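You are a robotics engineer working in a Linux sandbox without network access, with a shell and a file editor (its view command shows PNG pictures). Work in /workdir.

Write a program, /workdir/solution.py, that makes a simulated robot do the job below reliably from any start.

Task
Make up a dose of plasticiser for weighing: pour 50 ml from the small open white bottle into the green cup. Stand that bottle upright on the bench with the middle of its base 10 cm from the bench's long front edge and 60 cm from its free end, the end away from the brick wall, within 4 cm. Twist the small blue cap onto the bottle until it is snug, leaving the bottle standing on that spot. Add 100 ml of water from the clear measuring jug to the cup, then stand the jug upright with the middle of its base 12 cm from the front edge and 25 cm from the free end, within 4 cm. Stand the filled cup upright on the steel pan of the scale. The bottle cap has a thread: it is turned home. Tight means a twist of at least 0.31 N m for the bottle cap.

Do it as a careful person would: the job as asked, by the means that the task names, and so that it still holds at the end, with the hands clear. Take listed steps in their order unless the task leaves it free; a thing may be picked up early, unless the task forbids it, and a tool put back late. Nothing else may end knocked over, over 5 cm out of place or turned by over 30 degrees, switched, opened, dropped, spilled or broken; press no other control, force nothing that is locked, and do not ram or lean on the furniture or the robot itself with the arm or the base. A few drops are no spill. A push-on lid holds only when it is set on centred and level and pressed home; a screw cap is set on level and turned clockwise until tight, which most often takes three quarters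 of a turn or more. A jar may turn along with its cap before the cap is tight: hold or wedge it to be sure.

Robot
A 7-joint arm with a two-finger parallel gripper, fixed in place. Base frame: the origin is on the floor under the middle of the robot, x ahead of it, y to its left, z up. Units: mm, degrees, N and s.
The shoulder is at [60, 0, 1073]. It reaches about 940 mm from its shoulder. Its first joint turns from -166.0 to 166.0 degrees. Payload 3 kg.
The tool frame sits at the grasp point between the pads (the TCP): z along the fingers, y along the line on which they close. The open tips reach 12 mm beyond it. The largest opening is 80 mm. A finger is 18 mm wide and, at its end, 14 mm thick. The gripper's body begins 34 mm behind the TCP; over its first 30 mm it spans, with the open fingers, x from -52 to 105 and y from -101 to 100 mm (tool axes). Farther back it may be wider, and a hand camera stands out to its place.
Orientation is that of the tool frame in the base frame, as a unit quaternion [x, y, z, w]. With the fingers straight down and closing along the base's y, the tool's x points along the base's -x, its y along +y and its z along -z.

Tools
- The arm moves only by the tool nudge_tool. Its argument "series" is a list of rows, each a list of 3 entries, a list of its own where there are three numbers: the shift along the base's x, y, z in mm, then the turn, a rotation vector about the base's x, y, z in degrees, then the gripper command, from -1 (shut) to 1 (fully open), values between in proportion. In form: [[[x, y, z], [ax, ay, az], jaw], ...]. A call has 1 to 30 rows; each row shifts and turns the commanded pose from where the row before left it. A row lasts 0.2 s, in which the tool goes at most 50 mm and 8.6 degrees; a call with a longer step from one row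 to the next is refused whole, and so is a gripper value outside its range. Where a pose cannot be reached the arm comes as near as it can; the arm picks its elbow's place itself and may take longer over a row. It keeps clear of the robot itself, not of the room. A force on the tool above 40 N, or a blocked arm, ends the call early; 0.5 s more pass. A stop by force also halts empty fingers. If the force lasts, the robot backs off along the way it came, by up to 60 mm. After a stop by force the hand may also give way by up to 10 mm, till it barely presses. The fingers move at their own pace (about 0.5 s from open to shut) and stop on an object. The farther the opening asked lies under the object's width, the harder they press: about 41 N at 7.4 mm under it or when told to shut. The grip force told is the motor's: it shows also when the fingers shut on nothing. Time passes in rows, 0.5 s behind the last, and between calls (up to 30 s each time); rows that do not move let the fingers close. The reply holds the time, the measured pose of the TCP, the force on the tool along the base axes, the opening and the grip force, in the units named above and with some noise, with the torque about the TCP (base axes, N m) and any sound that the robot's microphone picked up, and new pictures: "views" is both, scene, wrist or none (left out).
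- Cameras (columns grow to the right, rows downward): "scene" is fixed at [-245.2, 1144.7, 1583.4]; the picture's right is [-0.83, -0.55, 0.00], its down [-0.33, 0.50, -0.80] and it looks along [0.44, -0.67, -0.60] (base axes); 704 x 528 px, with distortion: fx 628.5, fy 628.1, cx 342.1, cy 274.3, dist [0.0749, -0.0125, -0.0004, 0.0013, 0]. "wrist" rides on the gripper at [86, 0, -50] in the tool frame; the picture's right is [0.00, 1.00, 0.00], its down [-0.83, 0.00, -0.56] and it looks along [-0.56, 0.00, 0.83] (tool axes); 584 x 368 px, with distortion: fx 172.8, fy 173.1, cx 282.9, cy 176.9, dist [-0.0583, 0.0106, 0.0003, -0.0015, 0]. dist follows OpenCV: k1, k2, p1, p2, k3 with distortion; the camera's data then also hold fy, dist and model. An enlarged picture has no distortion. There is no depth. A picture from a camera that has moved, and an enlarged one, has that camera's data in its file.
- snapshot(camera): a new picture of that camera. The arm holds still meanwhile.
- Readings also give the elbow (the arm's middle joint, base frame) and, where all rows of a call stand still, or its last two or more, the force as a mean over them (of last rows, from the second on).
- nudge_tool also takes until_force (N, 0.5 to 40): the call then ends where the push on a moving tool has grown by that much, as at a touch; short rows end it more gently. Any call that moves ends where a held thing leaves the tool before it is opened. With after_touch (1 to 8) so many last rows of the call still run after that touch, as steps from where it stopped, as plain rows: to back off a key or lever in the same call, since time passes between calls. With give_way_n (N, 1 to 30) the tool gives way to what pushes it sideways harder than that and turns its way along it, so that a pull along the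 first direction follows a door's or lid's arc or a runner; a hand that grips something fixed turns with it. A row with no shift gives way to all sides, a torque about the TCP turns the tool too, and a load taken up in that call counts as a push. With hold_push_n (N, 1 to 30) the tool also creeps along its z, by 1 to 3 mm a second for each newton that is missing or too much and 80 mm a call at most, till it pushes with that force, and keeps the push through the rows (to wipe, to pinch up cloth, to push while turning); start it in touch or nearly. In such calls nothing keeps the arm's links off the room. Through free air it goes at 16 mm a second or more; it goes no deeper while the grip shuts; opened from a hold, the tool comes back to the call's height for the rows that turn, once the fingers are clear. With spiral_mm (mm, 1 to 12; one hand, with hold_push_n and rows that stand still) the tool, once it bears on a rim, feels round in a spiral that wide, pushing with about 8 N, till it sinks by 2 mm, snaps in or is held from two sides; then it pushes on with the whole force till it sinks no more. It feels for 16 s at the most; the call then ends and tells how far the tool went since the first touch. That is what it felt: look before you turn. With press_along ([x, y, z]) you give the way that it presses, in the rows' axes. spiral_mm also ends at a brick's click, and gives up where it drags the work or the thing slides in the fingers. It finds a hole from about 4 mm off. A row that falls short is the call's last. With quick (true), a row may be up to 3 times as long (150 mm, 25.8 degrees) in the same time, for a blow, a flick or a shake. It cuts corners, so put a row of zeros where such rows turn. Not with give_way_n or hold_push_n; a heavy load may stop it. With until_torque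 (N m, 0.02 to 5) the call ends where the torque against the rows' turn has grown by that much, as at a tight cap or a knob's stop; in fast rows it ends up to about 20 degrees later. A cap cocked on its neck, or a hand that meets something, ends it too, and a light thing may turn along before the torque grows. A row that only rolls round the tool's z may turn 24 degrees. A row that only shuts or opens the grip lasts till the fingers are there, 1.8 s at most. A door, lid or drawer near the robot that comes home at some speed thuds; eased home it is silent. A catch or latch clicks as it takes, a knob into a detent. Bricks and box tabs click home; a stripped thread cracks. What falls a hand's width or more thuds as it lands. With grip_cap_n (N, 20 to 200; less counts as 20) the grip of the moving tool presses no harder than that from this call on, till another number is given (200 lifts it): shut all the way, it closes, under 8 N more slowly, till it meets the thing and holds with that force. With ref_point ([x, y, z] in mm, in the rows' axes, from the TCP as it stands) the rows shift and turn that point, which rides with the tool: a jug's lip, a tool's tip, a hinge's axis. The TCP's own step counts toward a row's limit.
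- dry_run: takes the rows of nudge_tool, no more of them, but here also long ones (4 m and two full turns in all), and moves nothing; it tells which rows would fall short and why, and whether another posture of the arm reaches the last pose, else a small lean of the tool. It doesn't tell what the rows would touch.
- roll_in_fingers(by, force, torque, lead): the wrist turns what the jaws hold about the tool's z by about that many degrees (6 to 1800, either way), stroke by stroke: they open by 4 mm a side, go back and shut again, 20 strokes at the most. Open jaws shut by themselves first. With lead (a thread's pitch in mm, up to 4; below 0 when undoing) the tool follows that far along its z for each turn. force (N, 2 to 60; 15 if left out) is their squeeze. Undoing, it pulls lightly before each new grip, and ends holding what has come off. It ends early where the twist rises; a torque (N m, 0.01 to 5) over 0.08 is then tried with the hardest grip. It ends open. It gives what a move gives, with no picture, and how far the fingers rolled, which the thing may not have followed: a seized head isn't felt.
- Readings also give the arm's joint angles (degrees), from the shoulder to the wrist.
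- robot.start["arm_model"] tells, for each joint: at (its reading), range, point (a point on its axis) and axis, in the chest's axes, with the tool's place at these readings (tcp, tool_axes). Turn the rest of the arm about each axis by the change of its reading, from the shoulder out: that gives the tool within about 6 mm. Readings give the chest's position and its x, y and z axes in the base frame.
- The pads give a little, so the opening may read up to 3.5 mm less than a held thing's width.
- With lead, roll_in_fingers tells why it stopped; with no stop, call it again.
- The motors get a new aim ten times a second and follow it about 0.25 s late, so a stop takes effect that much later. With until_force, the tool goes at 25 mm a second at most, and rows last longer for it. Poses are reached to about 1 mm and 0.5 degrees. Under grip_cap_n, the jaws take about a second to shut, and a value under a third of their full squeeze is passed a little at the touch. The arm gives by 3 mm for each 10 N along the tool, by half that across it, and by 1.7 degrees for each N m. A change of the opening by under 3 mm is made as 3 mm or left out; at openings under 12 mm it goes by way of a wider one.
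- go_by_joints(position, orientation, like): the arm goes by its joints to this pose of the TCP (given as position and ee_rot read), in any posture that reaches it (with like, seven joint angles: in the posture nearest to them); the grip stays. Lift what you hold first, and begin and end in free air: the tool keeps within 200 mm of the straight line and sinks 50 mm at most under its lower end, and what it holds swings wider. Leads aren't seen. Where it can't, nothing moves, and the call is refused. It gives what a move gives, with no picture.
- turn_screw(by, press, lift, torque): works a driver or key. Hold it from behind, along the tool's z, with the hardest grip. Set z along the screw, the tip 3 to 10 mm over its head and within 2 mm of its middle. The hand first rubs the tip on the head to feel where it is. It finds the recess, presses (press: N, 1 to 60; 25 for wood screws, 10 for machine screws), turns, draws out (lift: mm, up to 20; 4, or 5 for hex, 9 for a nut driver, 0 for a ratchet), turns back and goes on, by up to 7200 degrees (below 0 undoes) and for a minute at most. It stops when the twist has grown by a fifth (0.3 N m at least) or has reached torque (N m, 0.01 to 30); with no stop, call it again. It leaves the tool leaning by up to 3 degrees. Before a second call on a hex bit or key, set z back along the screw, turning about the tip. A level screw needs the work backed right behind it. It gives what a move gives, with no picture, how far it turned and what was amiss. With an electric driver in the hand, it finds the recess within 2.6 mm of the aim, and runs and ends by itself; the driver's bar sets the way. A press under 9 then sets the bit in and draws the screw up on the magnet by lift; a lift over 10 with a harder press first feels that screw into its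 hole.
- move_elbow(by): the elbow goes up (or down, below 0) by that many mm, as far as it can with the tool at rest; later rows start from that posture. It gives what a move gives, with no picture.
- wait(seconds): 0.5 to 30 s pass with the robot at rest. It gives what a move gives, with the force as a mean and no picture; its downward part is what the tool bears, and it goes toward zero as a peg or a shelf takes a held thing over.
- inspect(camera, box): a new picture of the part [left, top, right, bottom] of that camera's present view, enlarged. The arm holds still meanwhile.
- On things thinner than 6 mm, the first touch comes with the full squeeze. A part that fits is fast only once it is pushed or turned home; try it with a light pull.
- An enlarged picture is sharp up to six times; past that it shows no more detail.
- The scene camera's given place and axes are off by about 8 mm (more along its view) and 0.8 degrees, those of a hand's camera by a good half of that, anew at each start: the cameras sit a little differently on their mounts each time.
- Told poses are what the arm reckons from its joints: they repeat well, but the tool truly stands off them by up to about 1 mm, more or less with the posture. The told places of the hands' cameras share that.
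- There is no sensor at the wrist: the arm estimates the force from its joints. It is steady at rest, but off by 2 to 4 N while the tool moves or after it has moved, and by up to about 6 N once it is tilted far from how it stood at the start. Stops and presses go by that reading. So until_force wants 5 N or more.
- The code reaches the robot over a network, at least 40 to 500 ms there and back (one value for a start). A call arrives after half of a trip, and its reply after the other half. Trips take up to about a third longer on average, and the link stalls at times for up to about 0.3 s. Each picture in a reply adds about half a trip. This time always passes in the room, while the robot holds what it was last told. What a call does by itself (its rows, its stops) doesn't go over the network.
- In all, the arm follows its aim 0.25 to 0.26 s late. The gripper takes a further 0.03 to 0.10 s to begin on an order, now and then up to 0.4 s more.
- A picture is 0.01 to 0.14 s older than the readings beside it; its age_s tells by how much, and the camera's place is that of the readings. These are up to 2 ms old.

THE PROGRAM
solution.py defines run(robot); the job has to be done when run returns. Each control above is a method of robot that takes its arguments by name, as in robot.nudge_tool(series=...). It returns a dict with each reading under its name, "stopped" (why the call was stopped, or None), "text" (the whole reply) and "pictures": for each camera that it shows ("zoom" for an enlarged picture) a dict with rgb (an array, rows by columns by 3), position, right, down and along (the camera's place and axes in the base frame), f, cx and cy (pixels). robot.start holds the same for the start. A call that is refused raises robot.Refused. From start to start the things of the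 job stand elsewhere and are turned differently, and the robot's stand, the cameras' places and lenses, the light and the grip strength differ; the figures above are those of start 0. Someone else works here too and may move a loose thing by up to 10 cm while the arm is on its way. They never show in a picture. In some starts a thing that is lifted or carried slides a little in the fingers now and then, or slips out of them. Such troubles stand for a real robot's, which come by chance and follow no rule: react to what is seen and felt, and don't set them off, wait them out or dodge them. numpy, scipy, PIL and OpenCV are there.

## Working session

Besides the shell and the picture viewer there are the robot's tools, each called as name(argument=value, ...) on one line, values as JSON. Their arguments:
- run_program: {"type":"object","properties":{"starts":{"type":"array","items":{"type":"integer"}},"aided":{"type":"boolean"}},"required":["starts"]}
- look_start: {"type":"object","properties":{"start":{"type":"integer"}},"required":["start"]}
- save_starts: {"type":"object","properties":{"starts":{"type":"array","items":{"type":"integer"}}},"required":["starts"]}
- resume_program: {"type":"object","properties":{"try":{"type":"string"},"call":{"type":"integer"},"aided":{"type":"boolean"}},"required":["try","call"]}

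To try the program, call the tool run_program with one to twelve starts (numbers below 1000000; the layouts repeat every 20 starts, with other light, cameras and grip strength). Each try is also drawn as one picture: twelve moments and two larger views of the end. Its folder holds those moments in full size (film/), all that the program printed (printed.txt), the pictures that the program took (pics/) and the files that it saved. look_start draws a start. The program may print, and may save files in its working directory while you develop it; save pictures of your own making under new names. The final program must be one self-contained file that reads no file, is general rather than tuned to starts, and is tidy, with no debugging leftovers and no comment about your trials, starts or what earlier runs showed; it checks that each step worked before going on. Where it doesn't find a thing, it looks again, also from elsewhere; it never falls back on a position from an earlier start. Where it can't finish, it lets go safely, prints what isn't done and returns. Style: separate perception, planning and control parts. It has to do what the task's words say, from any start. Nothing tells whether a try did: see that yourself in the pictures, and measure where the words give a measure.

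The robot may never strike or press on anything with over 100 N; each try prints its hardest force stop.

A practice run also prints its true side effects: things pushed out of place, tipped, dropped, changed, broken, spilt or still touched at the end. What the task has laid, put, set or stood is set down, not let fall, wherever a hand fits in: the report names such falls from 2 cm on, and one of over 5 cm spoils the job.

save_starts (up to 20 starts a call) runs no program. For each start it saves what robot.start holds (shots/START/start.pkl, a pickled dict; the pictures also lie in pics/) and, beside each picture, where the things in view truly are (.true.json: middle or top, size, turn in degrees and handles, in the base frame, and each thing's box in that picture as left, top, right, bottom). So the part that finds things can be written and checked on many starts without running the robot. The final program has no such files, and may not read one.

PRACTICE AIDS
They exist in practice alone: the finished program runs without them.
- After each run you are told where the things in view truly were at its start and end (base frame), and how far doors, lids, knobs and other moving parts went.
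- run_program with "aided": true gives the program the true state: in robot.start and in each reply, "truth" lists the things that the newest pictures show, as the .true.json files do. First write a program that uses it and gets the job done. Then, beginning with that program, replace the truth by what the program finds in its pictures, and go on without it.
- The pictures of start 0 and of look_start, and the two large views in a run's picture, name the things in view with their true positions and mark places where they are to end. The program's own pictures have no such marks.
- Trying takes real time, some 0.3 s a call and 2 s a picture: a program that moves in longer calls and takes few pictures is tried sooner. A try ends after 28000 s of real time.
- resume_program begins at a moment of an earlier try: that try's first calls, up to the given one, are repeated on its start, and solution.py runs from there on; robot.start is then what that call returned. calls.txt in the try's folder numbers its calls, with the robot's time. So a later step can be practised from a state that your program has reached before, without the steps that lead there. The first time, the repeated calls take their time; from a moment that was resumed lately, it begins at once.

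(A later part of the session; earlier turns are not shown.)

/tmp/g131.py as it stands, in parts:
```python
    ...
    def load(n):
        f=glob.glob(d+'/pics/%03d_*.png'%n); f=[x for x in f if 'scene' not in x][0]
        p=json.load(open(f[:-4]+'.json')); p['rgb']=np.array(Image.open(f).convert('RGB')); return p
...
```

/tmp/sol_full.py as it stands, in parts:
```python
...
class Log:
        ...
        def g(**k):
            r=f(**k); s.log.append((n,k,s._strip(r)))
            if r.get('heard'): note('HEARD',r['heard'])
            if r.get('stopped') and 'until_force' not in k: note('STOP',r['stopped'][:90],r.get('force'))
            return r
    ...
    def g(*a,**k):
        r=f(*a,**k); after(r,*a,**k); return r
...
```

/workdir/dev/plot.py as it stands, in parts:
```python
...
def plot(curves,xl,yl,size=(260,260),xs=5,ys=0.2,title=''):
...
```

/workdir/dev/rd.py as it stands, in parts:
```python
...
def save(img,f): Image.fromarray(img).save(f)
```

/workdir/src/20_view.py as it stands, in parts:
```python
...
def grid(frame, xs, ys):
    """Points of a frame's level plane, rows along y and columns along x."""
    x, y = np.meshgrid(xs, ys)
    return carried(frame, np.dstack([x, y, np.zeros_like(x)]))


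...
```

View /tmp/m.png

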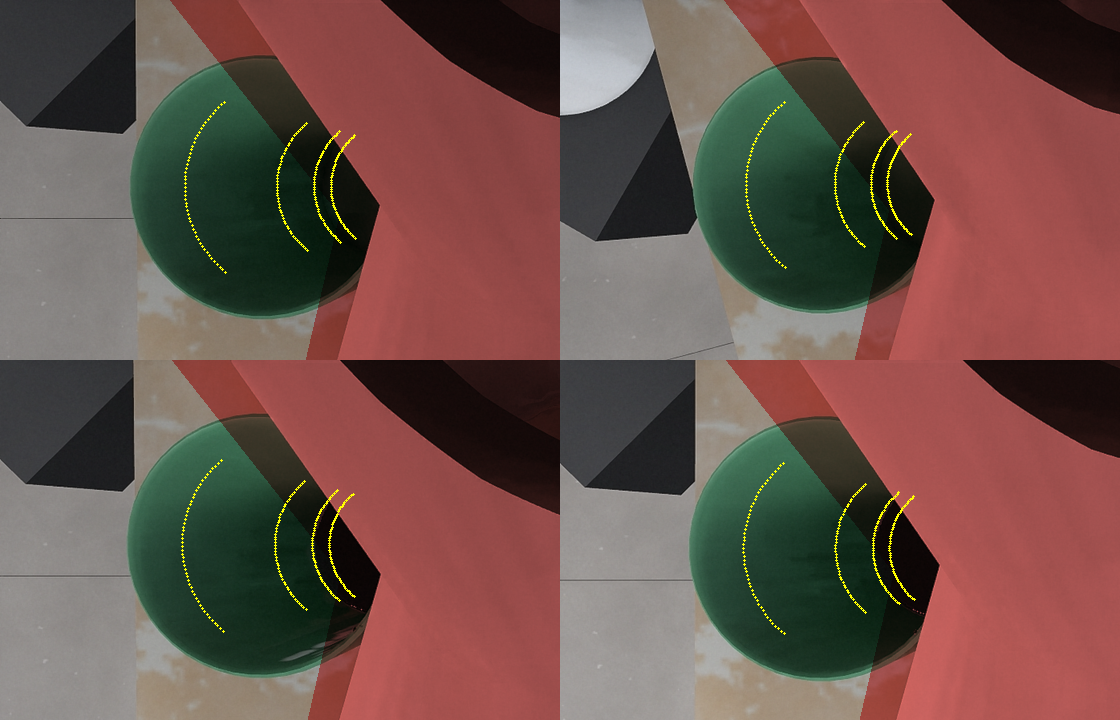

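```bash
cd /workdir && cat src/40_control*.py && cat dev/tail_twist.py && ls dev && ls runs | tr '\n' ' '
```

```text
# ======================================================================================
# Control
# ======================================================================================

OPEN = 80.0
SHUT = 0.0
GIVE_TO_TWIST = 1.7                 # degrees for each N m


class Arm:
    """Moves the tool along paths and keeps track of the commanded pose."""

    def __init__(self, robot):
        self.robot = robot
        self.reading = robot.start
        self.aim = self.tool
        self.opening = robot.start["finger_gap"] if robot.start["gripper_force"] < 5.0 else SHUT

    @property
    def tool(self):
        return pose(self.reading["position"], Rotation.from_quat(self.reading["ee_rot"]).as_rotvec(degrees=True))

    @property
    def joints(self):
        return np.radians(self.reading["joint angles"])

    @property
    def gap(self):
        return self.reading["finger_gap"]

    @property
    def push(self):
        """How hard the tool presses down."""
        return self.reading["force"][2]

    @property
    def torque(self):
        """The twist on the tool about the vertical: the mean of the arm's estimate and of what its give shows."""
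        return (self.reading["wrist_torque"][2] + turn_between(self.aim, self.tool)[2] / GIVE_TO_TWIST) / 2.0

    def call(self, control, **arguments):
        try:
            self.reading = getattr(self.robot, control)(**arguments)
        except self.robot.Refused as refusal:
            raise Trouble(f"a move was refused ({refusal})") from refusal

    def send(self, poses, **options):
        """One row for each pose. Gives why the call ended early, or None."""
        jaw = float(np.clip(self.opening / 40.0 - 1.0, -1.0, 1.0))
        before = np.concatenate([self.aim[None], poses[:-1]])
        shifts, turns = poses[:, :3, 3] - before[:, :3, 3], turn_between(before, poses)
        rows = [[shift.round(3).tolist(), turn.round(3).tolist(), jaw] for shift, turn in zip(shifts, turns)]
        self.call("nudge_tool", series=rows, **options)
        cut = self.reading["stopped"] or ("out of reach" if "out of reach" in self.reading["text"] else None)
        self.aim = self.tool if cut else poses[-1].copy()
        return cut

    def glide(self, path, speed=150.0, turn_speed=30.0):
        """Follow a path with a soft start and stop."""
        path = np.concatenate([self.aim[None], np.reshape(path, (-1, 4, 4))])
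        spans = np.maximum(np.linalg.norm(np.diff(path[:, :3, 3], axis=0), axis=1) / speed,
                           np.linalg.norm(turn_between(path[:-1], path[1:]), axis=1) / turn_speed)
        clock = np.concatenate([[0.0], np.cumsum(spans + 1e-6)])
        calls = int(np.ceil(clock[-1] / 5.4))
        count = int(np.ceil(clock[-1] / calls / 0.2)) + (2 if clock[-1] > 0.3 else 0)
        weights = np.minimum(1.0, np.minimum(np.arange(1, count + 1), np.arange(count, 0, -1)) / 3.0)
        for call in range(calls):
            times = (call + np.cumsum(weights) / weights.sum()) * clock[-1] / calls
            place = np.interp(times, clock, np.arange(len(path)))
            piece = np.minimum(place.astype(int), len(path) - 2)
            cut = self.send(blend(path[piece], path[piece + 1], place - piece))
            if cut:
                raise Trouble(f"a move was cut short ({cut})")

    def shift(self, offset, speed=100.0):
        self.glide(pose(offset) @ self.aim, speed)

    def press(self, offset, force=6.0, step=2.0):
        """Creep along an offset until the tool meets something; tells whether it did."""
        count = int(np.clip(np.ceil(np.linalg.norm(offset) / step), 1, 30))
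        path = blend(self.aim, pose(offset) @ self.aim, np.arange(1, count + 1) / count)
        return self.send(path, until_force=force) is not None

    def bear_down(self, force, slack=2.0):
        """Press down with this force, giving way to the side; tells whether the tool does with its hold kept."""
        gap = self.gap
        for _ in range(10):
            if abs(force - self.push) < slack:
                return True
            aside = np.r_[self.reading["force"][:2], 0.0]
            step = 0.15 * aside * (np.linalg.norm(aside) > 2.5) - np.clip(0.37 * (force - self.push), -12.0, 7.0) * UP
            if self.send(np.stack([pose(step) @ self.aim] * 5)) or self.gap < gap - 1.5:
                break
        return False

    def twist(self, angle, drop=0.0, step=8.0):
        """Turn the tool clockwise about the vertical while it sinks. Gives why that ended early, or None."""
        count = int(np.ceil(abs(angle) / step))
        centre = self.aim[:3, 3]
        return self.send(np.array([pose(centre - share * drop * UP, -share * angle * UP) @ pose(-centre) @ self.aim
                                   for share in np.arange(1, count + 1) / count]))

    def grip(self, opening):
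        """Move the fingers, again if a stop has halted them."""
        self.opening = opening
        for _ in range(3):
            if not self.send(np.stack([self.aim] * 2)):
                return

    def swing(self, way):
        """Go by the joints through these postures, in hops short enough to stay on the planned way."""
        for end in way:
            hops = int(np.ceil(np.abs(end - self.joints).max() / np.radians(70.0) + 1e-6))
            for joints in np.linspace(self.joints, end, hops + 1)[1:]:
                self.hop(joints)

    def hop(self, joints):
        """Go to a posture by the joints or, if that is refused, lead the tool along the same way."""
        path = chain(np.linspace(self.joints, joints, 13)[1:])[:, 7]
        try:
            self.call("go_by_joints", position=path[-1, :3, 3].tolist(), like=np.degrees(joints).tolist(),
                      orientation=Rotation.from_matrix(path[-1, :3, :3]).as_quat().tolist())
        except Trouble:
            self.glide(path)
            return
        self.aim = self.tool
        if self.reading["stopped"]:
            raise Trouble(f"a move was cut short ({self.reading['stopped']})")

    def rest(self, seconds):
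        self.call("wait", seconds=float(seconds))

def dev_run(robot):
    job=Job(robot); job.attempt(job.observer.survey); job.attempt(lambda: job.stand('bottle'))
    c=job.capper; arm=job.arm
    def yaws():
        t={x['name']:x for x in robot.snapshot(camera='wrist')['truth']}
        b,k=t.get('plasticiser bottle'),t.get('bottle cap')
        return (b and b['yaw']),(k and k['yaw']),(b and b.get('tilt'))
    c.set_on(); c.regrip(); c.run_down(); c.regrip()
    print('grip',arm.reading['gripper_force'],'seated',yaws())
    idle=c.mean_twist(0.0,10)
    for push in (12.,22.,30.,37.,37.):
        b0=yaws(); r0=c.roll; z0=arm.tool[2,3]
        t=c.mean_twist(push,9)-idle; b=yaws()
        print(push,'F %.1f T %.2f'%(arm.push,t),'roll %.0f'%(c.roll-r0),'bottle %.1f'%wrap(b[0]-b0[0]),'cap %.1f'%wrap(b[1]-b0[1]),'rel %.1f'%wrap(b[1]-b[0]),'sank %.1f'%(z0-arm.tool[2,3]),b[2])
    c.release(); arm.shift(90*UP); print(yaws())
__pycache__
base.py
build.py
cal.py
data.py
ends.py
geo.py
held_bottle.pkl
held_jug.pkl
heldset.py
hl.py
kin.py
lib.py
m0.npy
mont.py
plot.py
rd.py
replay.py
showlog.py
tail_cal.py
tail_cal2.py
tail_cal3.py
tail_cap.py
tail_cap2.py
tail_flow.py
tail_full.py
tail_log.py
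tail_neck.py
tail_neck2.py
tail_pour.py
tail_refuse.py
tail_survey.py
tail_twist.py
verify.py
world.py
002_start0 003_start0 004_start0 005_start0 006_start0 007_start0 008_start0 008_start5 009_start5 010_start5 011_start5 013_start24 013_start35 014_start21 014_start22 014_start23 014_start26 014_start27 014_start29 014_start31 014_start32 014_start38 014_start39 015_start21 015_start26 016_start21 016_start24 016_start26 017_start26 017_start5 018_start5 019_start21 019_start26 020_start21 021_start21 022_start26 023_start6 024_start6 025_start7 026_start10 026_start4 027_start21 028_start2 028_start9 029_start2 029_start30 030_start30 030_start42 030_start43 030_start44 030_start48 031_start48 031_start51 031_start52 031_start53 032_start60 032_start67 032_start69 032_start74 033_start75 033_start76 033_start77 033_start78 033_start79 033_start80 034_start42 034_start51 034_start60 034_start67 034_start74 034_start75 034_start76 034_start79 035_start69 035_start76 036_start21 036_start26 036_start32 036_start44 036_start51 036_start69 036_start74 036_start75 037_start44 037_start75 038_start81 038_start82 038_start83 038_start84 038_start85 038_start86 039_start84 040_start103 040_start87 040_start88 040_start89 040_start90 040_start91 041_start104 041_start92 041_start93 041_start94 041_start95 041_start96 041_start97 041_start98 042_start96 043_start100 043_start101 043_start102 043_start105 043_start106 043_start99 044_start107 044_start108 044_start109 044_start110 044_start111 044_start112 045_start111 045_start112 046_start94 047_start101 047_start105 048_start107 048_start108 048_start112 048_start91 049_start113 049_start114 049_start115 049_start116 049_start131 049_start132 
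```

```bash
cd /workdir && grep -H "cap the bottle (" runs/0[3-4]*/printed.txt | sed 's/runs\///; s/\/printed.txt:Done: cap the bottle//' | awk '{print $1,$2,$5}' | tr '\n' ';'; echo; cat src/10_model*.py | sed -n 1,140p
```

```text
030_start30 (0.38 9;030_start42 (0.33 15;030_start43 (0.32 4;030_start44 (0.34 8;030_start48 (0.34 4;031_start48 (0.37 4;031_start51 (0.41 8;031_start52 (0.36 4;031_start53 (0.32 3;032_start60 (0.41 13;032_start67 (0.35 17;032_start69 (0.31 5;032_start74 (0.34 18;033_start75 (0.38 12;033_start76 (0.31 1;033_start77 (0.34 9;033_start78 (0.33 9;033_start79 (0.38 4;033_start80 (0.33 3;038_start81 (0.43 9;038_start82 (0.36 13;038_start85 (0.42 10;038_start86 (0.32 6;040_start103 (0.33 7;040_start87 (0.35 13;040_start88 (0.37 4;040_start89 (0.43 6;040_start90 (0.38 4;040_start91 (0.38 16;041_start104 (0.33 3;041_start92 (0.32 5;041_start93 (0.32 7;041_start94 (0.37 1;041_start95 (0.35 10;041_start96 (0.32 9;041_start97 (0.34 5;041_start98 (0.35 5;043_start100 (0.39 4;043_start101 (0.38 4;043_start102 (0.32 13;043_start105 (0.40 5;043_start106 (0.42 6;043_start99 (0.31 8;044_start107 (0.40 2;044_start108 (0.46 3;044_start109 (0.35 3;044_start110 (0.43 6;044_start111 (0.40 18;045_start111 (0.32 15;045_start112 (0.45 6;049_start113 (0.28 10;049_start114 (0.41 3;049_start115 (0.35 1;049_start116 (0.34 10;049_start132 (0.33 6;
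"""Dose plasticiser and water into the green cup, cap the bottle and stand the cup on the scale.

The file has five parts: the known shapes, perception, planning, control, and the job itself.
Lengths are in mm, angles in degrees (joint angles in radians), volumes in ml.
"""
import collections
import copy
import itertools

import cv2
import numpy as np
from scipy.ndimage import map_coordinates
from scipy.optimize import least_squares
from scipy.spatial.transform import Rotation

# ======================================================================================
# The task and the shapes of its things
# ======================================================================================

PLASTICISER_DOSE = 50.0
WATER_DOSE = 100.0
SPOTS = {"bottle": (600.0, 100.0), "jug": (250.0, 120.0)}       # from the bench's free end, from its front edge
SPOT_TOLERANCE = 40.0
TIGHT = 0.31                        # N m

BENCH_Z = 850.0
PAN_Z = 955.0
PAN_SIZE = (316.0, 230.0)
SCALE_FRONT = (196.0, 36.0)         # the housing's front edge: ahead of the pan's middle, over the bench

# Outlines of the round things as (radius, height) from the foot up.
OUTLINE = {
    "bottle": np.array([[35.0, 0.0], [35.0, 115.0], [16.0, 145.0], [16.0, 165.0]]),
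    "cup": np.array([[39.0, 0.0], [51.85, 85.0]]),
    "jug": np.array([[50.0, 0.0], [60.0, 145.0]]),
    "cap": np.array([[18.4, 0.0], [18.4, 16.0]]),
}
HEIGHT = {name: outline[-1, 1] for name, outline in OUTLINE.items()}
INNER = {"bottle": np.array([[33.5, 3.0], [33.5, 114.0], [14.2, 145.0], [14.2, 165.0]]),
         "jug": np.array([[47.5, 4.0], [57.5, 145.0]])}
CAP_HOME = 152.0                    # the height of the cap's lower edge when it is screwed down
THREAD_LEAD = 4.5
JUG_SPOUT = 70.5                    # the spout's tip from the jug's axis
JUG_HANDLE = (89.0, 102.5, 10.0)    # inner and outer face from the axis, half width
JUG_HANDLE_Z = (27.0, 138.0)

UP = np.array([0.0, 0.0, 1.0])


class Trouble(Exception):
    """A step did not work out."""


def heading(angle):
    """Level unit vector(s) at this angle from the base's x."""
    angle = np.radians(angle)
    return np.stack([np.cos(angle), np.sin(angle), np.zeros_like(angle)], -1)


def bearing(vector):
    return float(np.degrees(np.arctan2(vector[1], vector[0])))


def wrap(angle):
    return (angle + 180.0) % 360.0 - 180.0


def pose(position=(0.0, 0.0, 0.0), turn=(0.0, 0.0, 0.0)):
    """4 x 4 pose from a position and a rotation vector."""
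    result = np.eye(4)
    result[:3, :3] = Rotation.from_rotvec(turn, degrees=True).as_matrix()
    result[:3, 3] = position
    return result


def aimed_pose(position, z, x):
    """Pose with its z along one direction and its x as near to another as can be."""
    z = np.asarray(z, float) / np.linalg.norm(z)
    x = np.asarray(x, float) - z * (z @ x)
    x /= np.linalg.norm(x)
    result = pose(position)
    result[:3, :3] = np.column_stack([x, np.cross(z, x), z])
    return result


def stance(keys):
    """Pose(s) of a vessel from (x, y, z, yaw, tilt): its foot, where it pours to, how far it leans."""
    keys = np.asarray(keys, float)
    yaw, tilt = np.radians(keys[..., 3]), np.radians(keys[..., 4])
    cy, sy, ct, st = np.cos(yaw), np.sin(yaw), np.cos(tilt), np.sin(tilt)
    result = np.zeros(keys.shape[:-1] + (4, 4))
    result[..., :3, 0] = np.stack([cy * ct, sy * ct, -st], -1)
    result[..., :3, 1] = np.stack([-sy, cy, 0 * cy], -1)
    result[..., :3, 2] = np.stack([cy * st, sy * st, ct], -1)
    result[..., :3, 3] = keys[..., :3]
    result[..., 3, 3] = 1.0
    return result


def key_of(frame, yaw):
    """The stance nearest to a pose, its yaw taken near a given one."""
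    yaw = yaw + wrap(bearing(frame[:3, 1]) - 90.0 - yaw)
    return np.r_[frame[:3, 3], yaw, np.degrees(np.arctan2(frame[:3, 2] @ heading(yaw), frame[2, 2]))]


def carried(frame, points):
    """Points given in a frame, expressed in that frame's parent."""
    return np.asarray(points, float) @ frame[:3, :3].T + frame[:3, 3]


def turn_between(start, end):
    """Rotation vector(s) in the base's axes that lead from one pose to the other."""
    relative = end[..., :3, :3] @ np.swapaxes(start[..., :3, :3], -1, -2)
    return Rotation.from_matrix(relative.reshape(-1, 3, 3)).as_rotvec(degrees=True).reshape(relative.shape[:-1])


def blend(start, end, shares):
    """Poses on the straight way between two poses."""
    shares = np.asarray(shares, float)[:, None]
    result = np.tile(np.eye(4), (len(shares), 1, 1))
    result[:, :3, 3] = start[..., :3, 3] + shares * (end[..., :3, 3] - start[..., :3, 3])
    result[:, :3, :3] = (Rotation.from_rotvec(shares * turn_between(start, end), degrees=True).as_matrix()
                         @ start[..., :3, :3])
    return result


def circle(radius, count, start=0.0, end=360.0):
    return radius * heading(np.linspace(start, end, count, endpoint=False))


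class Bench:
    """The bench's own axes: u from the free end along the front edge, v from that edge inward."""

    def __init__(self, corner, yaw):
        self.yaw = yaw
        self.frame = pose([corner[0], corner[1], BENCH_Z], [0.0, 0.0, yaw])

    def point(self, u, v, height=0.0):
        return carried(self.frame, [u, v, height])
```

```bash
cd /workdir && cat dev/tail_log.py && for d in runs/*/; do [ -f $d/log.pkl ] && grep -q "cap the bottle (" $d/printed.txt && echo -n "$d "; done; echo; cat > /tmp/tw.py <<'E'
import sys,glob,pickle,numpy as np,re
from scipy.spatial.transform import Rotation as R
np.set_printoptions(precision=2,suppress=True,linewidth=200)
for d in sorted(glob.glob('/workdir/runs/0[3-4]*/')):
    try: L=pickle.load(open(d+'log.pkl','rb'))
    except Exception: continue
    aim=None; rows=[]
    for i,(n,kw,r) in enumerate(L):
        if 'position' not in r: continue
        p=np.array(r['position']); q=R.from_quat(r['ee_rot'])
        if n=='nudge_tool' and aim is not None and not r.get('stopped'):
            for s,t,j in kw['series']:
                aim=aim+s; aq=R.from_rotvec(t,degrees=True)*aq
            if len(kw['series'])==2 and abs(kw['series'][0][1][2]+2)<.01:
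                rows.append([i,r['force'][2],np.hypot(*r['force'][:2]),(p-aim)[2]/.3,r['wrist_torque'][2],(q*aq.inv()).as_rotvec(degrees=True)[2]/1.7,r['gripper_force'],np.hypot(*r['wrist_torque'][:2]),p[0],p[1]])
        elif n in('nudge_tool','go_by_joints') or aim is None: aim,aq=p,q
    rows=np.array(rows)
    if not len(rows): continue
    idle=rows[rows[:,1]<6]; firm=rows[rows[:,1]>30]
    if len(idle)<5 or len(firm)<5: continue
    a=idle[3:].mean(0); b=firm[3:].mean(0)
    print(d.split('/')[-2],len(firm),'idle F %.1f defl %.1f T %.2f %.2f'%tuple(a[[1,3,4,5]]),'| firm F %.1f lat %.1f defl %.1f T %.2f %.2f'%tuple(b[1:6]),'| dT %.2f %.2f'%tuple((b-a)[4:6]),'sd',firm[3:,4:6].std(0),'max %.2f'%(firm[:,4:6].mean(1).max()-a[4:6].mean()),'grip %.0f tiltT %.2f'%(b[6],b[7]),b[8:].round())
E
python3 /tmp/tw.py
```

```text
import pickle, traceback
np.set_printoptions(precision=2,suppress=True,linewidth=200)
class Log:
    def __init__(s,robot):
        s._r=robot; s.start=robot.start; s.Refused=robot.Refused; s.log=[('start',{},s._strip(robot.start))]; s.notes=[]
    def _strip(s,r):
        d={k:v for k,v in r.items() if k!='pictures'}
        d['cams']={c:{k:v for k,v in p.items() if k!='rgb'} for c,p in r.get('pictures',{}).items()}
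        return d
    def __getattr__(s,n):
        f=getattr(s._r,n)
        def g(**k):
            r=f(**k); s.log.append((n,k,s._strip(r)))
            if r.get('heard'): note('HEARD',r['heard'])
            if r.get('stopped') and 'until_force' not in k: note('STOP',r['stopped'][:90],r.get('force'))
            return r
        return g
_S={}
def note(*a): _S['f'].write(f"{len(_S['r'].log)-1} "+' '.join(str(x) for x in a)+'\n'); _S['f'].flush()
def _wrap(owner,name,after):
    f=owner[name] if isinstance(owner,dict) else getattr(owner,name)
    def g(*a,**k):
        r=f(*a,**k); after(r,*a,**k); return r
    if isinstance(owner,dict): owner[name]=g
    else: setattr(owner,name,g)
_G=globals()
_wrap(_G,'fit_held',lambda r,v,n,h,l=None: note('held',n,r[0].round(1),round(r[1],2),round(r[2],2)))
_wrap(_G,'fit_thing',lambda r,v,n,f,yaw=None,reach=6.: note(' fit',n,(r[0]-f)[:2].round(1),round(r[1],1),round(r[2],2)) if v.lens[0,0]>180 and _S['j'].scene.pan is not None else None)
_wrap(_G,'fit_mouth',lambda r,v,f: note('mouth',r[0][:2],(r[0]-f)[:2],round(r[1],2)))
_wrap(_G,'read_level',lambda r,v,c,s: note('level',r and round(r,2),r and round(cup_volume(r),1)))
_wrap(Handler,'watch_hold',lambda r,h: note('SLID') if r else None)
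_wrap(Handler,'go_to_hover',lambda r,h,p: note('plan',r and (r.grip.name,round(r.merit,2),np.linalg.inv(r.grip.held)[:3,3].round(),r.yaw)))
_wrap(Handler,'close_on',lambda r,h,g,k: (note('close',g.name,r,h.arm.gap,h.arm.reading['gripper_force']),_S.setdefault('held',[]).append((len(_S['r'].log),g.name,g.held))))
_wrap(Doser,'dip',lambda r,d,*a: note('dip',d.name,round(d.tilt,2),round(d.last.tilt,2),d.last.short))
_wrap(Doser,'seek_brim',lambda r,d,*a: note('brim',round(d.tilt,2),round(d.sure_tilt,2)))
_wrap(NeckWatch,'__init__',lambda r,n,*a: note('neck',n.can_tell,len(n.dry)/480))
_wrap(NeckWatch,'is_dry',lambda r,n,v: note(' neck',round(key_of(_S['j'].handler.held[1],_S['j'].handler.key[3])[4],2),round(np.mean(np.abs(v.sample('light',carried(v.tool,n.wall))-n.dry)>.35),2)))
_wrap(Capper,'turn',lambda r,c,*x,**k: note('twist',x[0],r and round(r,2),c.arm.reading['position'],c.arm.reading['force'],c.arm.reading['wrist_torque'][2],c.arm.reading['joint angles'][6],c.arm.gap))
_wrap(Capper,'seat',lambda r,c,m: note('seated',c.arm.tool[2,3],c.handler.key[:2]-m[:2]))
_wrap(Job,'attempt',lambda r,j,s: note('STEP',r,'t',j.arm.reading['t']))
_wrap(Job,'__init__',lambda r,j,robot: _S.update(j=j))
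_run=run
def run(robot):
    robot=Log(robot); _S.update(r=robot,f=open('notes.txt','w'))
    try: _G.get('dev_run',_run)(robot)
    except Exception: print(traceback.format_exc()[-900:])
    finally:
        pickle.dump(robot.log,open('log.pkl','wb')); j=_S['j']; np.save('mount.npy',j.observer.mount.error)
        pickle.dump(dict(held=_S.get('held'),foot=j.scene.foot,yaw=j.scene.yaw,pan=j.scene.pan,bench=j.scene.bench and (j.scene.bench.frame,j.scene.bench.yaw)),open('state.pkl','wb'))
runs/019_start21/ runs/019_start26/ runs/030_start30/ runs/030_start42/ runs/030_start43/ runs/030_start44/ runs/030_start48/ runs/031_start48/ runs/031_start51/ runs/031_start52/ runs/031_start53/ runs/032_start60/ runs/032_start67/ runs/032_start69/ runs/032_start74/ runs/033_start75/ runs/033_start76/ runs/033_start77/ runs/033_start78/ runs/033_start79/ runs/033_start80/ runs/038_start81/ runs/038_start82/ runs/038_start85/ runs/038_start86/ runs/040_start103/ runs/040_start87/ runs/040_start88/ runs/040_start89/ runs/040_start90/ runs/040_start91/ runs/041_start104/ runs/041_start92/ runs/041_start93/ runs/041_start94/ runs/041_start95/ runs/041_start96/ runs/041_start97/ runs/041_start98/ runs/045_start111/ runs/045_start112/ 
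030_start30 18 idle F 0.0 defl 1.0 T 0.06 -0.02 | firm F 35.9 lat 1.8 defl 63.0 T 0.44 0.36 | dT 0.38 0.38 sd [0.04 0.08] max 0.47 grip 37 tiltT 0.25 [453. 318.]
030_start42 18 idle F 0.3 defl -0.8 T 0.02 -0.08 | firm F 37.7 lat 1.8 defl 61.7 T 0.35 0.34 | dT 0.33 0.43 sd [0.08 0.07] max 0.50 grip 25 tiltT 0.18 [395. 364.]
030_start43 18 idle F -0.2 defl -1.7 T 0.02 0.09 | firm F 34.7 lat 2.4 defl 63.9 T 0.34 0.44 | dT 0.32 0.35 sd [0.06 0.07] max 0.41 grip 39 tiltT 0.30 [461. 410.]
030_start44 18 idle F -0.8 defl -1.9 T 0.01 0.09 | firm F 37.5 lat 2.2 defl 60.4 T 0.36 0.43 | dT 0.34 0.34 sd [0.05 0.08] max 0.43 grip 25 tiltT 0.37 [ 307. -409.]
030_start48 18 idle F 0.5 defl -6.3 T 0.10 0.22 | firm F 36.4 lat 2.8 defl 50.9 T 0.44 0.54 | dT 0.34 0.33 sd [0.07 0.08] max 0.43 grip 29 tiltT 0.45 [399. 408.]
031_start48 18 idle F 1.1 defl 0.1 T 0.03 -0.08 | firm F 33.8 lat 1.9 defl 47.9 T 0.40 0.31 | dT 0.37 0.39 sd [0.09 0.07] max 0.48 grip 29 tiltT 0.22 [401. 408.]
031_start51 18 idle F 0.3 defl -2.3 T 0.01 -0.01 | firm F 36.4 lat 1.6 defl 54.0 T 0.42 0.35 | dT 0.41 0.36 sd [0.1  0.09] max 0.48 grip 44 tiltT 0.40 [476. -37.]
031_start52 18 idle F -0.1 defl -2.6 T -0.03 -0.08 | firm F 35.8 lat 2.2 defl 62.9 T 0.33 0.30 | dT 0.36 0.38 sd [0.09 0.09] max 0.50 grip 25 tiltT 0.57 [443. 359.]
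031_start53 18 idle F 0.7 defl -2.0 T -0.02 0.15 | firm F 35.7 lat 1.9 defl 57.7 T 0.29 0.50 | dT 0.32 0.35 sd [0.07 0.04] max 0.43 grip 39 tiltT 0.39 [406. 409.]
032_start60 18 idle F 0.2 defl -3.4 T -0.16 -0.06 | firm F 36.1 lat 1.8 defl 58.5 T 0.25 0.29 | dT 0.41 0.34 sd [0.1  0.08] max 0.48 grip 35 tiltT 0.39 [398. 408.]
032_start67 43 idle F -1.2 defl -1.5 T -0.01 0.02 | firm F 35.0 lat 3.2 defl 57.8 T 0.28 0.45 | dT 0.29 0.43 sd [0.06 0.1 ] max 0.49 grip 36 tiltT 0.37 [439. 401.]
032_start69 18 idle F -0.5 defl -3.4 T 0.01 0.04 | firm F 35.2 lat 4.7 defl 47.9 T 0.32 0.37 | dT 0.31 0.33 sd [0.09 0.1 ] max 0.44 grip 21 tiltT 0.73 [356. 363.]
032_start74 90 idle F 0.5 defl -0.2 T 0.05 0.08 | firm F 36.2 lat 1.8 defl 57.9 T 0.31 0.45 | dT 0.27 0.36 sd [0.05 0.09] max 0.44 grip 25 tiltT 0.37 [386. 416.]
033_start75 18 idle F 0.3 defl 0.3 T 0.08 0.05 | firm F 35.4 lat 1.6 defl 57.4 T 0.42 0.48 | dT 0.34 0.43 sd [0.05 0.06] max 0.46 grip 38 tiltT 0.10 [326. 257.]
033_start76 36 idle F 1.4 defl -0.6 T 0.11 -0.17 | firm F 34.2 lat 2.1 defl 53.8 T 0.39 0.17 | dT 0.28 0.34 sd [0.08 0.11] max 0.42 grip 32 tiltT 0.18 [395. 359.]
033_start77 18 idle F 0.7 defl -0.9 T -0.06 0.09 | firm F 37.8 lat 2.3 defl 61.3 T 0.25 0.45 | dT 0.31 0.36 sd [0.06 0.09] max 0.45 grip 23 tiltT 0.31 [402. 415.]
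033_start78 53 idle F -1.3 defl 0.6 T 0.19 0.11 | firm F 34.5 lat 2.0 defl 61.8 T 0.43 0.48 | dT 0.24 0.37 sd [0.1  0.08] max 0.42 grip 26 tiltT 0.23 [399. 363.]
033_start79 18 idle F 0.7 defl 0.2 T -0.04 -0.20 | firm F 36.7 lat 1.6 defl 58.1 T 0.30 0.21 | dT 0.35 0.41 sd [0.09 0.07] max 0.48 grip 30 tiltT 0.32 [445. 310.]
033_start80 36 idle F 0.3 defl -0.4 T -0.03 -0.00 | firm F 35.2 lat 2.1 defl 60.2 T 0.25 0.36 | dT 0.28 0.36 sd [0.07 0.07] max 0.41 grip 33 tiltT 0.16 [396. 412.]
035_start76 17 idle F 0.3 defl 5.4 T 0.11 0.14 | firm F 34.4 lat 1.6 defl 58.1 T 0.43 0.46 | dT 0.32 0.32 sd [0.04 0.08] max 0.45 grip 32 tiltT 0.14 [406. 363.]
038_start81 18 idle F 0.6 defl -1.0 T -0.26 0.06 | firm F 37.7 lat 1.3 defl 51.0 T 0.21 0.45 | dT 0.47 0.39 sd [0.07 0.13] max 0.57 grip 39 tiltT 0.16 [457. 365.]
038_start82 17 idle F -0.1 defl -5.2 T -0.04 0.10 | firm F 35.9 lat 2.1 defl 58.2 T 0.33 0.47 | dT 0.36 0.37 sd [0.13 0.08] max 0.53 grip 24 tiltT 0.26 [398. 370.]
038_start85 18 idle F 0.5 defl 0.3 T -0.10 -0.12 | firm F 33.8 lat 4.8 defl 55.6 T 0.16 0.44 | dT 0.27 0.55 sd [0.1 0.1] max 0.56 grip 28 tiltT 0.25 [407. 417.]
038_start86 54 idle F 0.4 defl -1.3 T 0.10 0.01 | firm F 34.2 lat 5.1 defl 52.9 T 0.37 0.25 | dT 0.27 0.24 sd [0.09 0.11] max 0.44 grip 42 tiltT 0.85 [353. 316.]
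039_start84 18 idle F -0.0 defl -1.4 T -0.01 -0.03 | firm F 33.7 lat 1.7 defl 51.5 T 0.32 0.39 | dT 0.33 0.42 sd [0.09 0.09] max 0.46 grip 28 tiltT 0.28 [ 311. -404.]
040_start103 18 idle F 1.2 defl 0.4 T 0.05 0.05 | firm F 34.9 lat 1.7 defl 49.5 T 0.32 0.44 | dT 0.26 0.39 sd [0.06 0.05] max 0.45 grip 34 tiltT 0.17 [453. 415.]
040_start87 18 idle F 0.3 defl -3.6 T 0.07 -0.10 | firm F 34.7 lat 2.0 defl 59.8 T 0.37 0.30 | dT 0.31 0.39 sd [0.05 0.06] max 0.44 grip 26 tiltT 0.39 [453. 417.]
040_start88 18 idle F 0.9 defl -2.0 T -0.03 -0.09 | firm F 33.4 lat 1.2 defl 46.9 T 0.30 0.33 | dT 0.33 0.42 sd [0.09 0.09] max 0.45 grip 43 tiltT 0.16 [405. 412.]
040_start89 18 idle F 0.1 defl -3.3 T 0.09 0.05 | firm F 35.8 lat 1.2 defl 47.5 T 0.45 0.54 | dT 0.36 0.49 sd [0.08 0.06] max 0.60 grip 34 tiltT 0.35 [353. 365.]
040_start90 18 idle F -0.3 defl -1.1 T -0.09 0.15 | firm F 35.0 lat 1.5 defl 50.3 T 0.29 0.52 | dT 0.39 0.38 sd [0.05 0.06] max 0.47 grip 21 tiltT 0.26 [453. 311.]
040_start91 18 idle F -0.6 defl -2.7 T 0.07 0.06 | firm F 36.0 lat 2.5 defl 54.8 T 0.43 0.46 | dT 0.36 0.40 sd [0.08 0.11] max 0.54 grip 23 tiltT 0.28 [466. -41.]
041_start104 18 idle F -0.7 defl 0.3 T -0.06 0.00 | firm F 35.3 lat 2.1 defl 54.7 T 0.30 0.31 | dT 0.36 0.30 sd [0.09 0.09] max 0.43 grip 22 tiltT 0.29 [ 311. -404.]
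041_start92 18 idle F 0.4 defl -0.9 T 0.09 0.21 | firm F 33.7 lat 1.4 defl 48.6 T 0.39 0.55 | dT 0.30 0.34 sd [0.06 0.1 ] max 0.41 grip 37 tiltT 0.45 [453. 363.]
041_start93 17 idle F -0.8 defl 1.3 T 0.07 0.27 | firm F 34.4 lat 2.1 defl 51.6 T 0.46 0.54 | dT 0.39 0.26 sd [0.06 0.09] max 0.40 grip 41 tiltT 0.22 [408. 408.]
041_start94 18 idle F -0.2 defl 2.8 T -0.01 -0.02 | firm F 33.8 lat 2.2 defl 54.8 T 0.34 0.38 | dT 0.34 0.39 sd [0.06 0.09] max 0.46 grip 42 tiltT 0.46 [402. 409.]
041_start95 18 idle F 0.2 defl -1.0 T 0.08 -0.13 | firm F 35.6 lat 2.2 defl 55.3 T 0.37 0.28 | dT 0.29 0.40 sd [0.07 0.11] max 0.50 grip 38 tiltT 0.18 [326. 256.]
041_start96 17 idle F 1.1 defl 3.6 T 0.06 0.05 | firm F 33.6 lat 1.5 defl 61.7 T 0.30 0.45 | dT 0.24 0.40 sd [0.08 0.08] max 0.42 grip 29 tiltT 0.53 [401. 360.]
041_start97 72 idle F 0.3 defl 1.2 T 0.01 0.05 | firm F 34.4 lat 1.9 defl 58.0 T 0.34 0.21 | dT 0.33 0.16 sd [0.1  0.11] max 0.44 grip 41 tiltT 0.38 [403. 412.]
041_start98 18 idle F -1.4 defl 0.8 T 0.03 -0.12 | firm F 35.9 lat 2.5 defl 63.3 T 0.29 0.31 | dT 0.26 0.43 sd [0.05 0.05] max 0.40 grip 36 tiltT 0.17 [406. 357.]
045_start111 18 idle F -1.1 defl -1.4 T 0.03 0.06 | firm F 35.7 lat 1.7 defl 56.3 T 0.33 0.40 | dT 0.30 0.34 sd [0.08 0.06] max 0.46 grip 45 tiltT 0.33 [470. -44.]
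045_start112 18 idle F -0.9 defl -2.6 T -0.11 0.03 | firm F 36.3 lat 2.0 defl 50.8 T 0.33 0.49 | dT 0.43 0.46 sd [0.08 0.08] max 0.54 grip 36 tiltT 0.19 [456. 365.]
```

```bash
cd /workdir; cat runs/046_start94/printed.txt runs/047_start*/printed.txt; grep -n "" runs/049_start113/calls.txt | sed -n '125,300p' | awk '{printf "%s %s %s; ", $1,$2,substr($4,1,5)}'; cat > /tmp/tw2.py <<'E'
import re,sys,numpy as np
rows=[]
for l in sys.stdin:
    m=re.search(r'firm F (\S+) lat (\S+) defl (\S+).*dT (\S+) (\S+).*grip (\S+) tiltT (\S+)',l); rows.append([float(x) for x in m.groups()])
r=np.array(rows); np.set_printoptions(precision=2,suppress=True)
print(r.mean(0),r.std(0)); print(np.corrcoef(r.T)); print('cov of the two estimates',np.cov(r[:,3],r[:,4]).round(5).tolist())
E
python3 /tmp/tw.py | python3 /tmp/tw2.py
```

```text
B  [55. 71.] 79.92:0.00 80.47:0.00 81.48:0.11 82.14:0.41 end 82.14 gain 0.0 sum 0.0
A  [49. 69.] 80.47:0.03 81.44:0.05 82.00:0.35 end 82.00 gain 4.9 sum 4.9
A  [56. 69.] 80.61:0.00 81.16:0.03 81.75:0.10 82.06:0.37 end 82.06 gain 2.1 sum 7.0
C  [56. 75.] 80.36:0.00 80.94:0.07 81.61:0.04 82.50:0.46 end 83.09 gain 9.4 sum 16.4
B  [56. 72.] 81.47:0.00 82.44:0.16 82.44:0.01 83.45:0.53 end 83.45 gain 12.5 sum 28.9
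A  [55. 69.] 81.94:0.00 82.52:0.00 83.50:0.13 83.81:0.28 end 83.81 gain -0.3 sum 28.6
C  [60. 76.] 81.94:0.00 82.97:0.02 83.64:0.03 84.20:0.46 end 84.62 gain 12.9 sum 41.5
A  [53. 69.] 82.55:0.00 83.21:0.00 84.23:0.00 84.23:0.26 end 84.23 gain -1.9 sum 39.6
B  [55. 71.] 83.42:0.00 84.00:0.18 84.56:0.03 84.98:0.43 end 84.98 gain 9.0 sum 48.5
C  [54. 70.] 84.92:0.16 85.50:0.01 85.93:0.14 86.51:0.22 end 87.18 gain 20.4 sum 68.9
B  [50. 65.] 79.19:0.00 80.13:0.00 80.46:0.13 81.06:0.28 end 81.06 gain 0.8 sum 0.8
A  [49. 67.] 79.63:0.03 80.59:0.02 81.03:0.11 81.62:0.27 end 81.62 gain 5.0 sum 5.8
A  [54. 69.] 79.68:0.01 80.56:0.00 81.06:0.39 end 81.06 gain -0.0 sum 5.7
C  [50. 65.] 80.02:0.00 80.33:0.00 81.16:0.00 81.61:0.39 end 82.21 gain 5.4 sum 11.1
B  [51. 66.] 79.63:0.00 80.25:0.00 81.19:0.00 81.64:0.30 end 81.64 gain 0.2 sum 11.2
A  [46. 59.] 80.72:0.01 81.04:0.01 81.54:0.07 81.98:0.25 end 81.98 gain 1.9 sum 13.1
C  [49. 63.] 80.13:0.01 80.35:0.00 81.40:0.00 82.01:0.23 end 82.34 gain 5.3 sum 18.4
A  [49. 64.] 80.63:0.00 81.07:0.03 82.01:0.00 82.44:0.43 end 82.44 gain 0.9 sum 19.3
B  [51. 66.] 81.06:0.00 81.67:0.02 82.11:0.01 82.93:0.37 end 82.93 gain 10.1 sum 29.4
C  [39. 56.] 81.44:0.01 82.19:0.01 82.82:0.02 83.15:0.25 end 84.19 gain 8.5 sum 37.9
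125:125 248.2 nudge; 126:126 249.4 nudge; 127:127 253.1 nudge; 128:128 255.2 nudge; 129:129 256.9 nudge; 130:130 258.6 nudge; 131:131 263.7 nudge; 132:132 266.7 nudge; 133:133 266.9 inspe; 134:134 272.6 nudge; 135:135 272.8 inspe; 136:136 273.1 inspe; 137:137 275.6 nudge; 138:138 277.6 nudge; 139:139 278.7 nudge; 140:140 279.5 nudge; 141:141 281.6 nudge; 142:142 282.7 nudge; 143:143 283.5 nudge; 144:144 285.6 nudge; 145:145 286.6 nudge; 146:146 287.5 nudge; 147:147 289.6 nudge; 148:148 290.6 nudge; 149:149 291.5 nudge; 150:150 293.6 nudge; 151:151 295.2 nudge; 152:152 296.9 nudge; 153:153 298.5 nudge; 154:154 299.6 nudge; 155:155 300.8 nudge; 156:156 302.5 nudge; 157:157 303.6 nudge; 158:158 304.8 nudge; 159:159 306.5 nudge; 160:160 308.1 nudge; 161:161 310.6 nudge; 162:162 313.1 nudge; 163:163 315.5 nudge; 164:164 317.3 nudge; 165:165 319.4 nudge; 166:166 325.2 nudge; 167:167 326.3 nudge; 168:168 327.6 nudge; 169:169 329.2 nudge; 170:170 330.9 nudge; 171:171 333.3 nudge; 172:172 335.8 nudge; 173:173 338.2 nudge; 174:174 339.4 nudge; 175:175 340.7 nudge; 176:176 347.2 nudge; 177:177 348.2 nudge; 178:178 349.5 nudge; 179:179 350.5 nudge; 180:180 351.6 nudge; 181:181 352.6 nudge; 182:182 353.7 nudge; 183:183 354.8 nudge; 184:184 355.8 nudge; 185:185 356.9 nudge; 186:186 357.9 nudge; 187:187 359.0 nudge; 188:188 360.1 nudge; 189:189 361.1 nudge; 190:190 362.3 nudge; 191:191 363.4 nudge; 192:192 364.4 nudge; 193:193 366.1 nudge; 194:194 367.8 nudge; 195:195 369.4 nudge; 196:196 371.1 nudge; 197:197 372.8 nudge; 198:198 373.9 nudge; 199:199 375.5 nudge; 200:200 377.5 nudge; 201:201 380.8 nudge; 202:202 381.8 nudge; 203:203 383.1 nudge; 204:204 384.7 nudge; 205:205 386.4 nudge; 206:206 388.1 nudge; 207:207 389.1 nudge; 208:208 390.2 nudge; 209:209 391.2 nudge; 210:210 392.3 nudge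; 211:211 393.4 nudge; 212:212 394.4 nudge; 213:213 395.5 nudge; 214:214 396.5 nudge; 215:215 397.6 nudge; 216:216 398.6 nudge; 217:217 399.7 nudge; 218:218 400.8 nudge; 219:219 401.8 nudge; 220:220 402.9 nudge; 221:221 403.9 nudge; 222:222 405.0 nudge; 223:223 406.1 nudge; 224:224 407.2 nudge; 225:225 408.2 nudge; 226:226 409.3 nudge; 227:227 410.4 nudge; 228:228 411.4 nudge; 229:229 412.5 nudge; 230:230 413.5 nudge; 231:231 414.6 nudge; 232:232 415.6 nudge; 233:233 416.7 nudge; 234:234 417.9 nudge; 235:235 418.9 nudge; 236:236 420.0 nudge; 237:237 421.0 nudge; 238:238 422.1 nudge; 239:239 423.3 nudge; 240:240 424.3 nudge; 241:241 425.4 nudge; 242:242 426.4 nudge; 243:243 427.5 nudge; 244:244 428.6 nudge; 245:245 429.7 nudge; 246:246 430.7 nudge; 247:247 431.8 nudge; 248:248 432.8 nudge; 249:249 433.9 nudge; 250:250 434.9 nudge; 251:251 436.0 nudge; 252:252 437.1 nudge; 253:253 438.1 nudge; 254:254 439.2 nudge; 255:255 440.3 nudge; 256:256 441.3 nudge; 257:257 442.4 nudge; 258:258 443.4 nudge; 259:259 444.5 nudge; 260:260 445.6 nudge; 261:261 447.2 nudge; 262:262 448.5 nudge; 263:263 450.5 nudge; 264:264 452.7 go_by; 265:265 452.8 inspe; 266:266 455.3 go_by; 267:267 457.7 go_by; 268:268 460.1 go_by; 269:269 460.2 inspe; 270:270 460.6 snaps; 271:271 463.8 nudge; 272:272 466.2 go_by; 273:273 467.0 nudge; 274:274 467.2 inspe; 275:275 469.0 nudge; 276:276 469.1 inspe; 277:277 470.2 nudge; 278:278 472.6 nudge; 279:279 473.9 nudge; 280:280 474.0 snaps; 281:281 476.1 nudge; 282:282 479.3 nudge; 283:283 482.9 nudge; 284:284 483.1 snaps; 285:285 483.8 inspe; 286:286 488.5 nudge; 287:287 491.6 nudge; 288:288 493.3 nudge; 289:289 500.9 wait; 290:290 505.6 nudge; 291:291 505.7 snaps; 292:292 506.4 inspe; 293:293 511.2 nudge; 294:294 514.5 nudge; 295:295 516.2 nudge; 296:296 523.9 wait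; 297:297 529.0 nudge; 298:298 529.1 snaps; 299:299 529.8 inspe; 300:300 534.6 nudge; [35.33  2.15 55.81  0.33  0.37 32.49  0.32] [1.18 0.86 4.89 0.05 0.06 7.02 0.15]
[[ 1.   -0.14  0.28  0.4   0.08 -0.21 -0.11]
 [-0.14  1.   -0.02 -0.32 -0.06 -0.14  0.53]
 [ 0.28 -0.02  1.   -0.28 -0.04 -0.14 -0.05]
 [ 0.4  -0.32 -0.28  1.   -0.01  0.1  -0.15]
 [ 0.08 -0.06 -0.04 -0.01  1.   -0.17 -0.36]
 [-0.21 -0.14 -0.14  0.1  -0.17  1.   -0.05]
 [-0.11  0.53 -0.05 -0.15 -0.36 -0.05  1.  ]]
cov of the two estimates [[0.00268, -4e-05], [-4e-05, 0.00425]]
```

```bash
cd /workdir && cat > /tmp/tw3.py <<'E'
import sys,glob,pickle,numpy as np,re
from scipy.spatial.transform import Rotation as R
import matplotlib; matplotlib.use('Agg'); import matplotlib.pyplot as plt
ds=['032_start74','041_start97','038_start86','033_start78','032_start67','033_start76']
fig,ax=plt.subplots(len(ds),2,figsize=(15,12))
for k,d in enumerate(ds):
    L=pickle.load(open('/workdir/runs/'+d+'/log.pkl','rb')); aim=None; rows=[]
    for i,(n,kw,r) in enumerate(L):
        if 'position' not in r: continue
        p=np.array(r['position']); q=R.from_quat(r['ee_rot'])
        if n=='nudge_tool' and aim is not None and not r.get('stopped'):
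            for s,t,j in kw['series']:
                aim=aim+s; aq=R.from_rotvec(t,degrees=True)*aq
            if len(kw['series'])==2 and abs(kw['series'][0][1][2]+2)<.01:
                rows.append([i,r['force'][2],r['joint angles'][6],r['wrist_torque'][2],(q*aq.inv()).as_rotvec(degrees=True)[2]/1.7])
        elif n in('nudge_tool','go_by_joints') or aim is None: aim,aq=p,q
    rows=np.array(rows); cut=np.flatnonzero((np.diff(rows[:,2])<0)|(np.abs(np.diff(rows[:,1]))>15))+1
    for seg in np.split(rows,cut):
        for c in (0,1): ax[k,c].plot(seg[:,2],seg[:,3+c],'.-' if seg[0,1]>20 else 'x:'); ax[k,c].grid(True); ax[k,c].set_title(d+(' estimate',' give')[c],fontsize=8)
plt.tight_layout(); plt.savefig('/tmp/m.png',dpi=80)
E
python3 /tmp/tw3.py 2>&1 | tail -3; head -30 dev/plot.py
```

```text
    import matplotlib; matplotlib.use('Agg'); import matplotlib.pyplot as plt
    ^^^^^^^^^^^^^^^^^
ModuleNotFoundError: No module named 'matplotlib'
import numpy as np, cv2
COL=[(0,0,0),(220,0,0),(0,150,0),(0,0,220),(200,120,0),(160,0,160),(0,160,160),(120,120,120)]
def plot(curves,xl,yl,size=(260,260),xs=5,ys=0.2,title=''):
    im=np.full((size[1],size[0],3),255,np.uint8)
    X=lambda x:(np.asarray(x)-xl[0])/(xl[1]-xl[0])*size[0]; Y=lambda y:size[1]-(np.asarray(y)-yl[0])/(yl[1]-yl[0])*size[1]
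    for x in np.arange(np.ceil(xl[0]/xs)*xs,xl[1],xs): cv2.line(im,(int(X(x)),0),(int(X(x)),size[1]),(220,220,220)); cv2.putText(im,f'{x:g}',(int(X(x)),size[1]-3),0,0.33,(0,0,0))
    for y in np.arange(np.ceil(yl[0]/ys)*ys,yl[1],ys): cv2.line(im,(0,int(Y(y))),(size[0],int(Y(y))),(220,220,220)); cv2.putText(im,f'{round(y,3):g}',(0,int(Y(y))),0,0.33,(0,0,0))
    for k,(x,y) in enumerate(curves):
        x,y=np.asarray(x,float),np.asarray(y,float); ok=np.isfinite(y); cv2.polylines(im,[np.c_[X(x[ok]),Y(y[ok])].astype(np.int32)],False,COL[k%8],1,cv2.LINE_AA)
    cv2.putText(im,title,(30,12),0,0.42,(0,0,0)); cv2.rectangle(im,(0,0),(size[0]-1,size[1]-1),(0,0,0)); return im
```

```bash
cd /workdir && python3 - <<'E'
s=open('/tmp/tw3.py').read()
s=s.replace("import matplotlib; matplotlib.use('Agg'); import matplotlib.pyplot as plt","sys.path.insert(0,'/workdir/dev'); from plot import plot; from PIL import Image; ims=[]")
s=s.replace("fig,ax=plt.subplots(len(ds),2,figsize=(15,12))\n","")
i=s.index("    for seg in np.split")
s=s[:i]+"""    ims.append(np.hstack([plot([(g[:,2],g[:,3+c]) for g in np.split(rows,cut)],(-155,80),(-.3,.75),(640,170),20,.2,d+(' estimate',' give')[c]) for c in (0,1)]))
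Image.fromarray(np.vstack(ims)).save('/tmp/m.png')
"""
open('/tmp/tw3.py','w').write(s)
E
python3 /tmp/tw3.py
```

```text
(no output)
```

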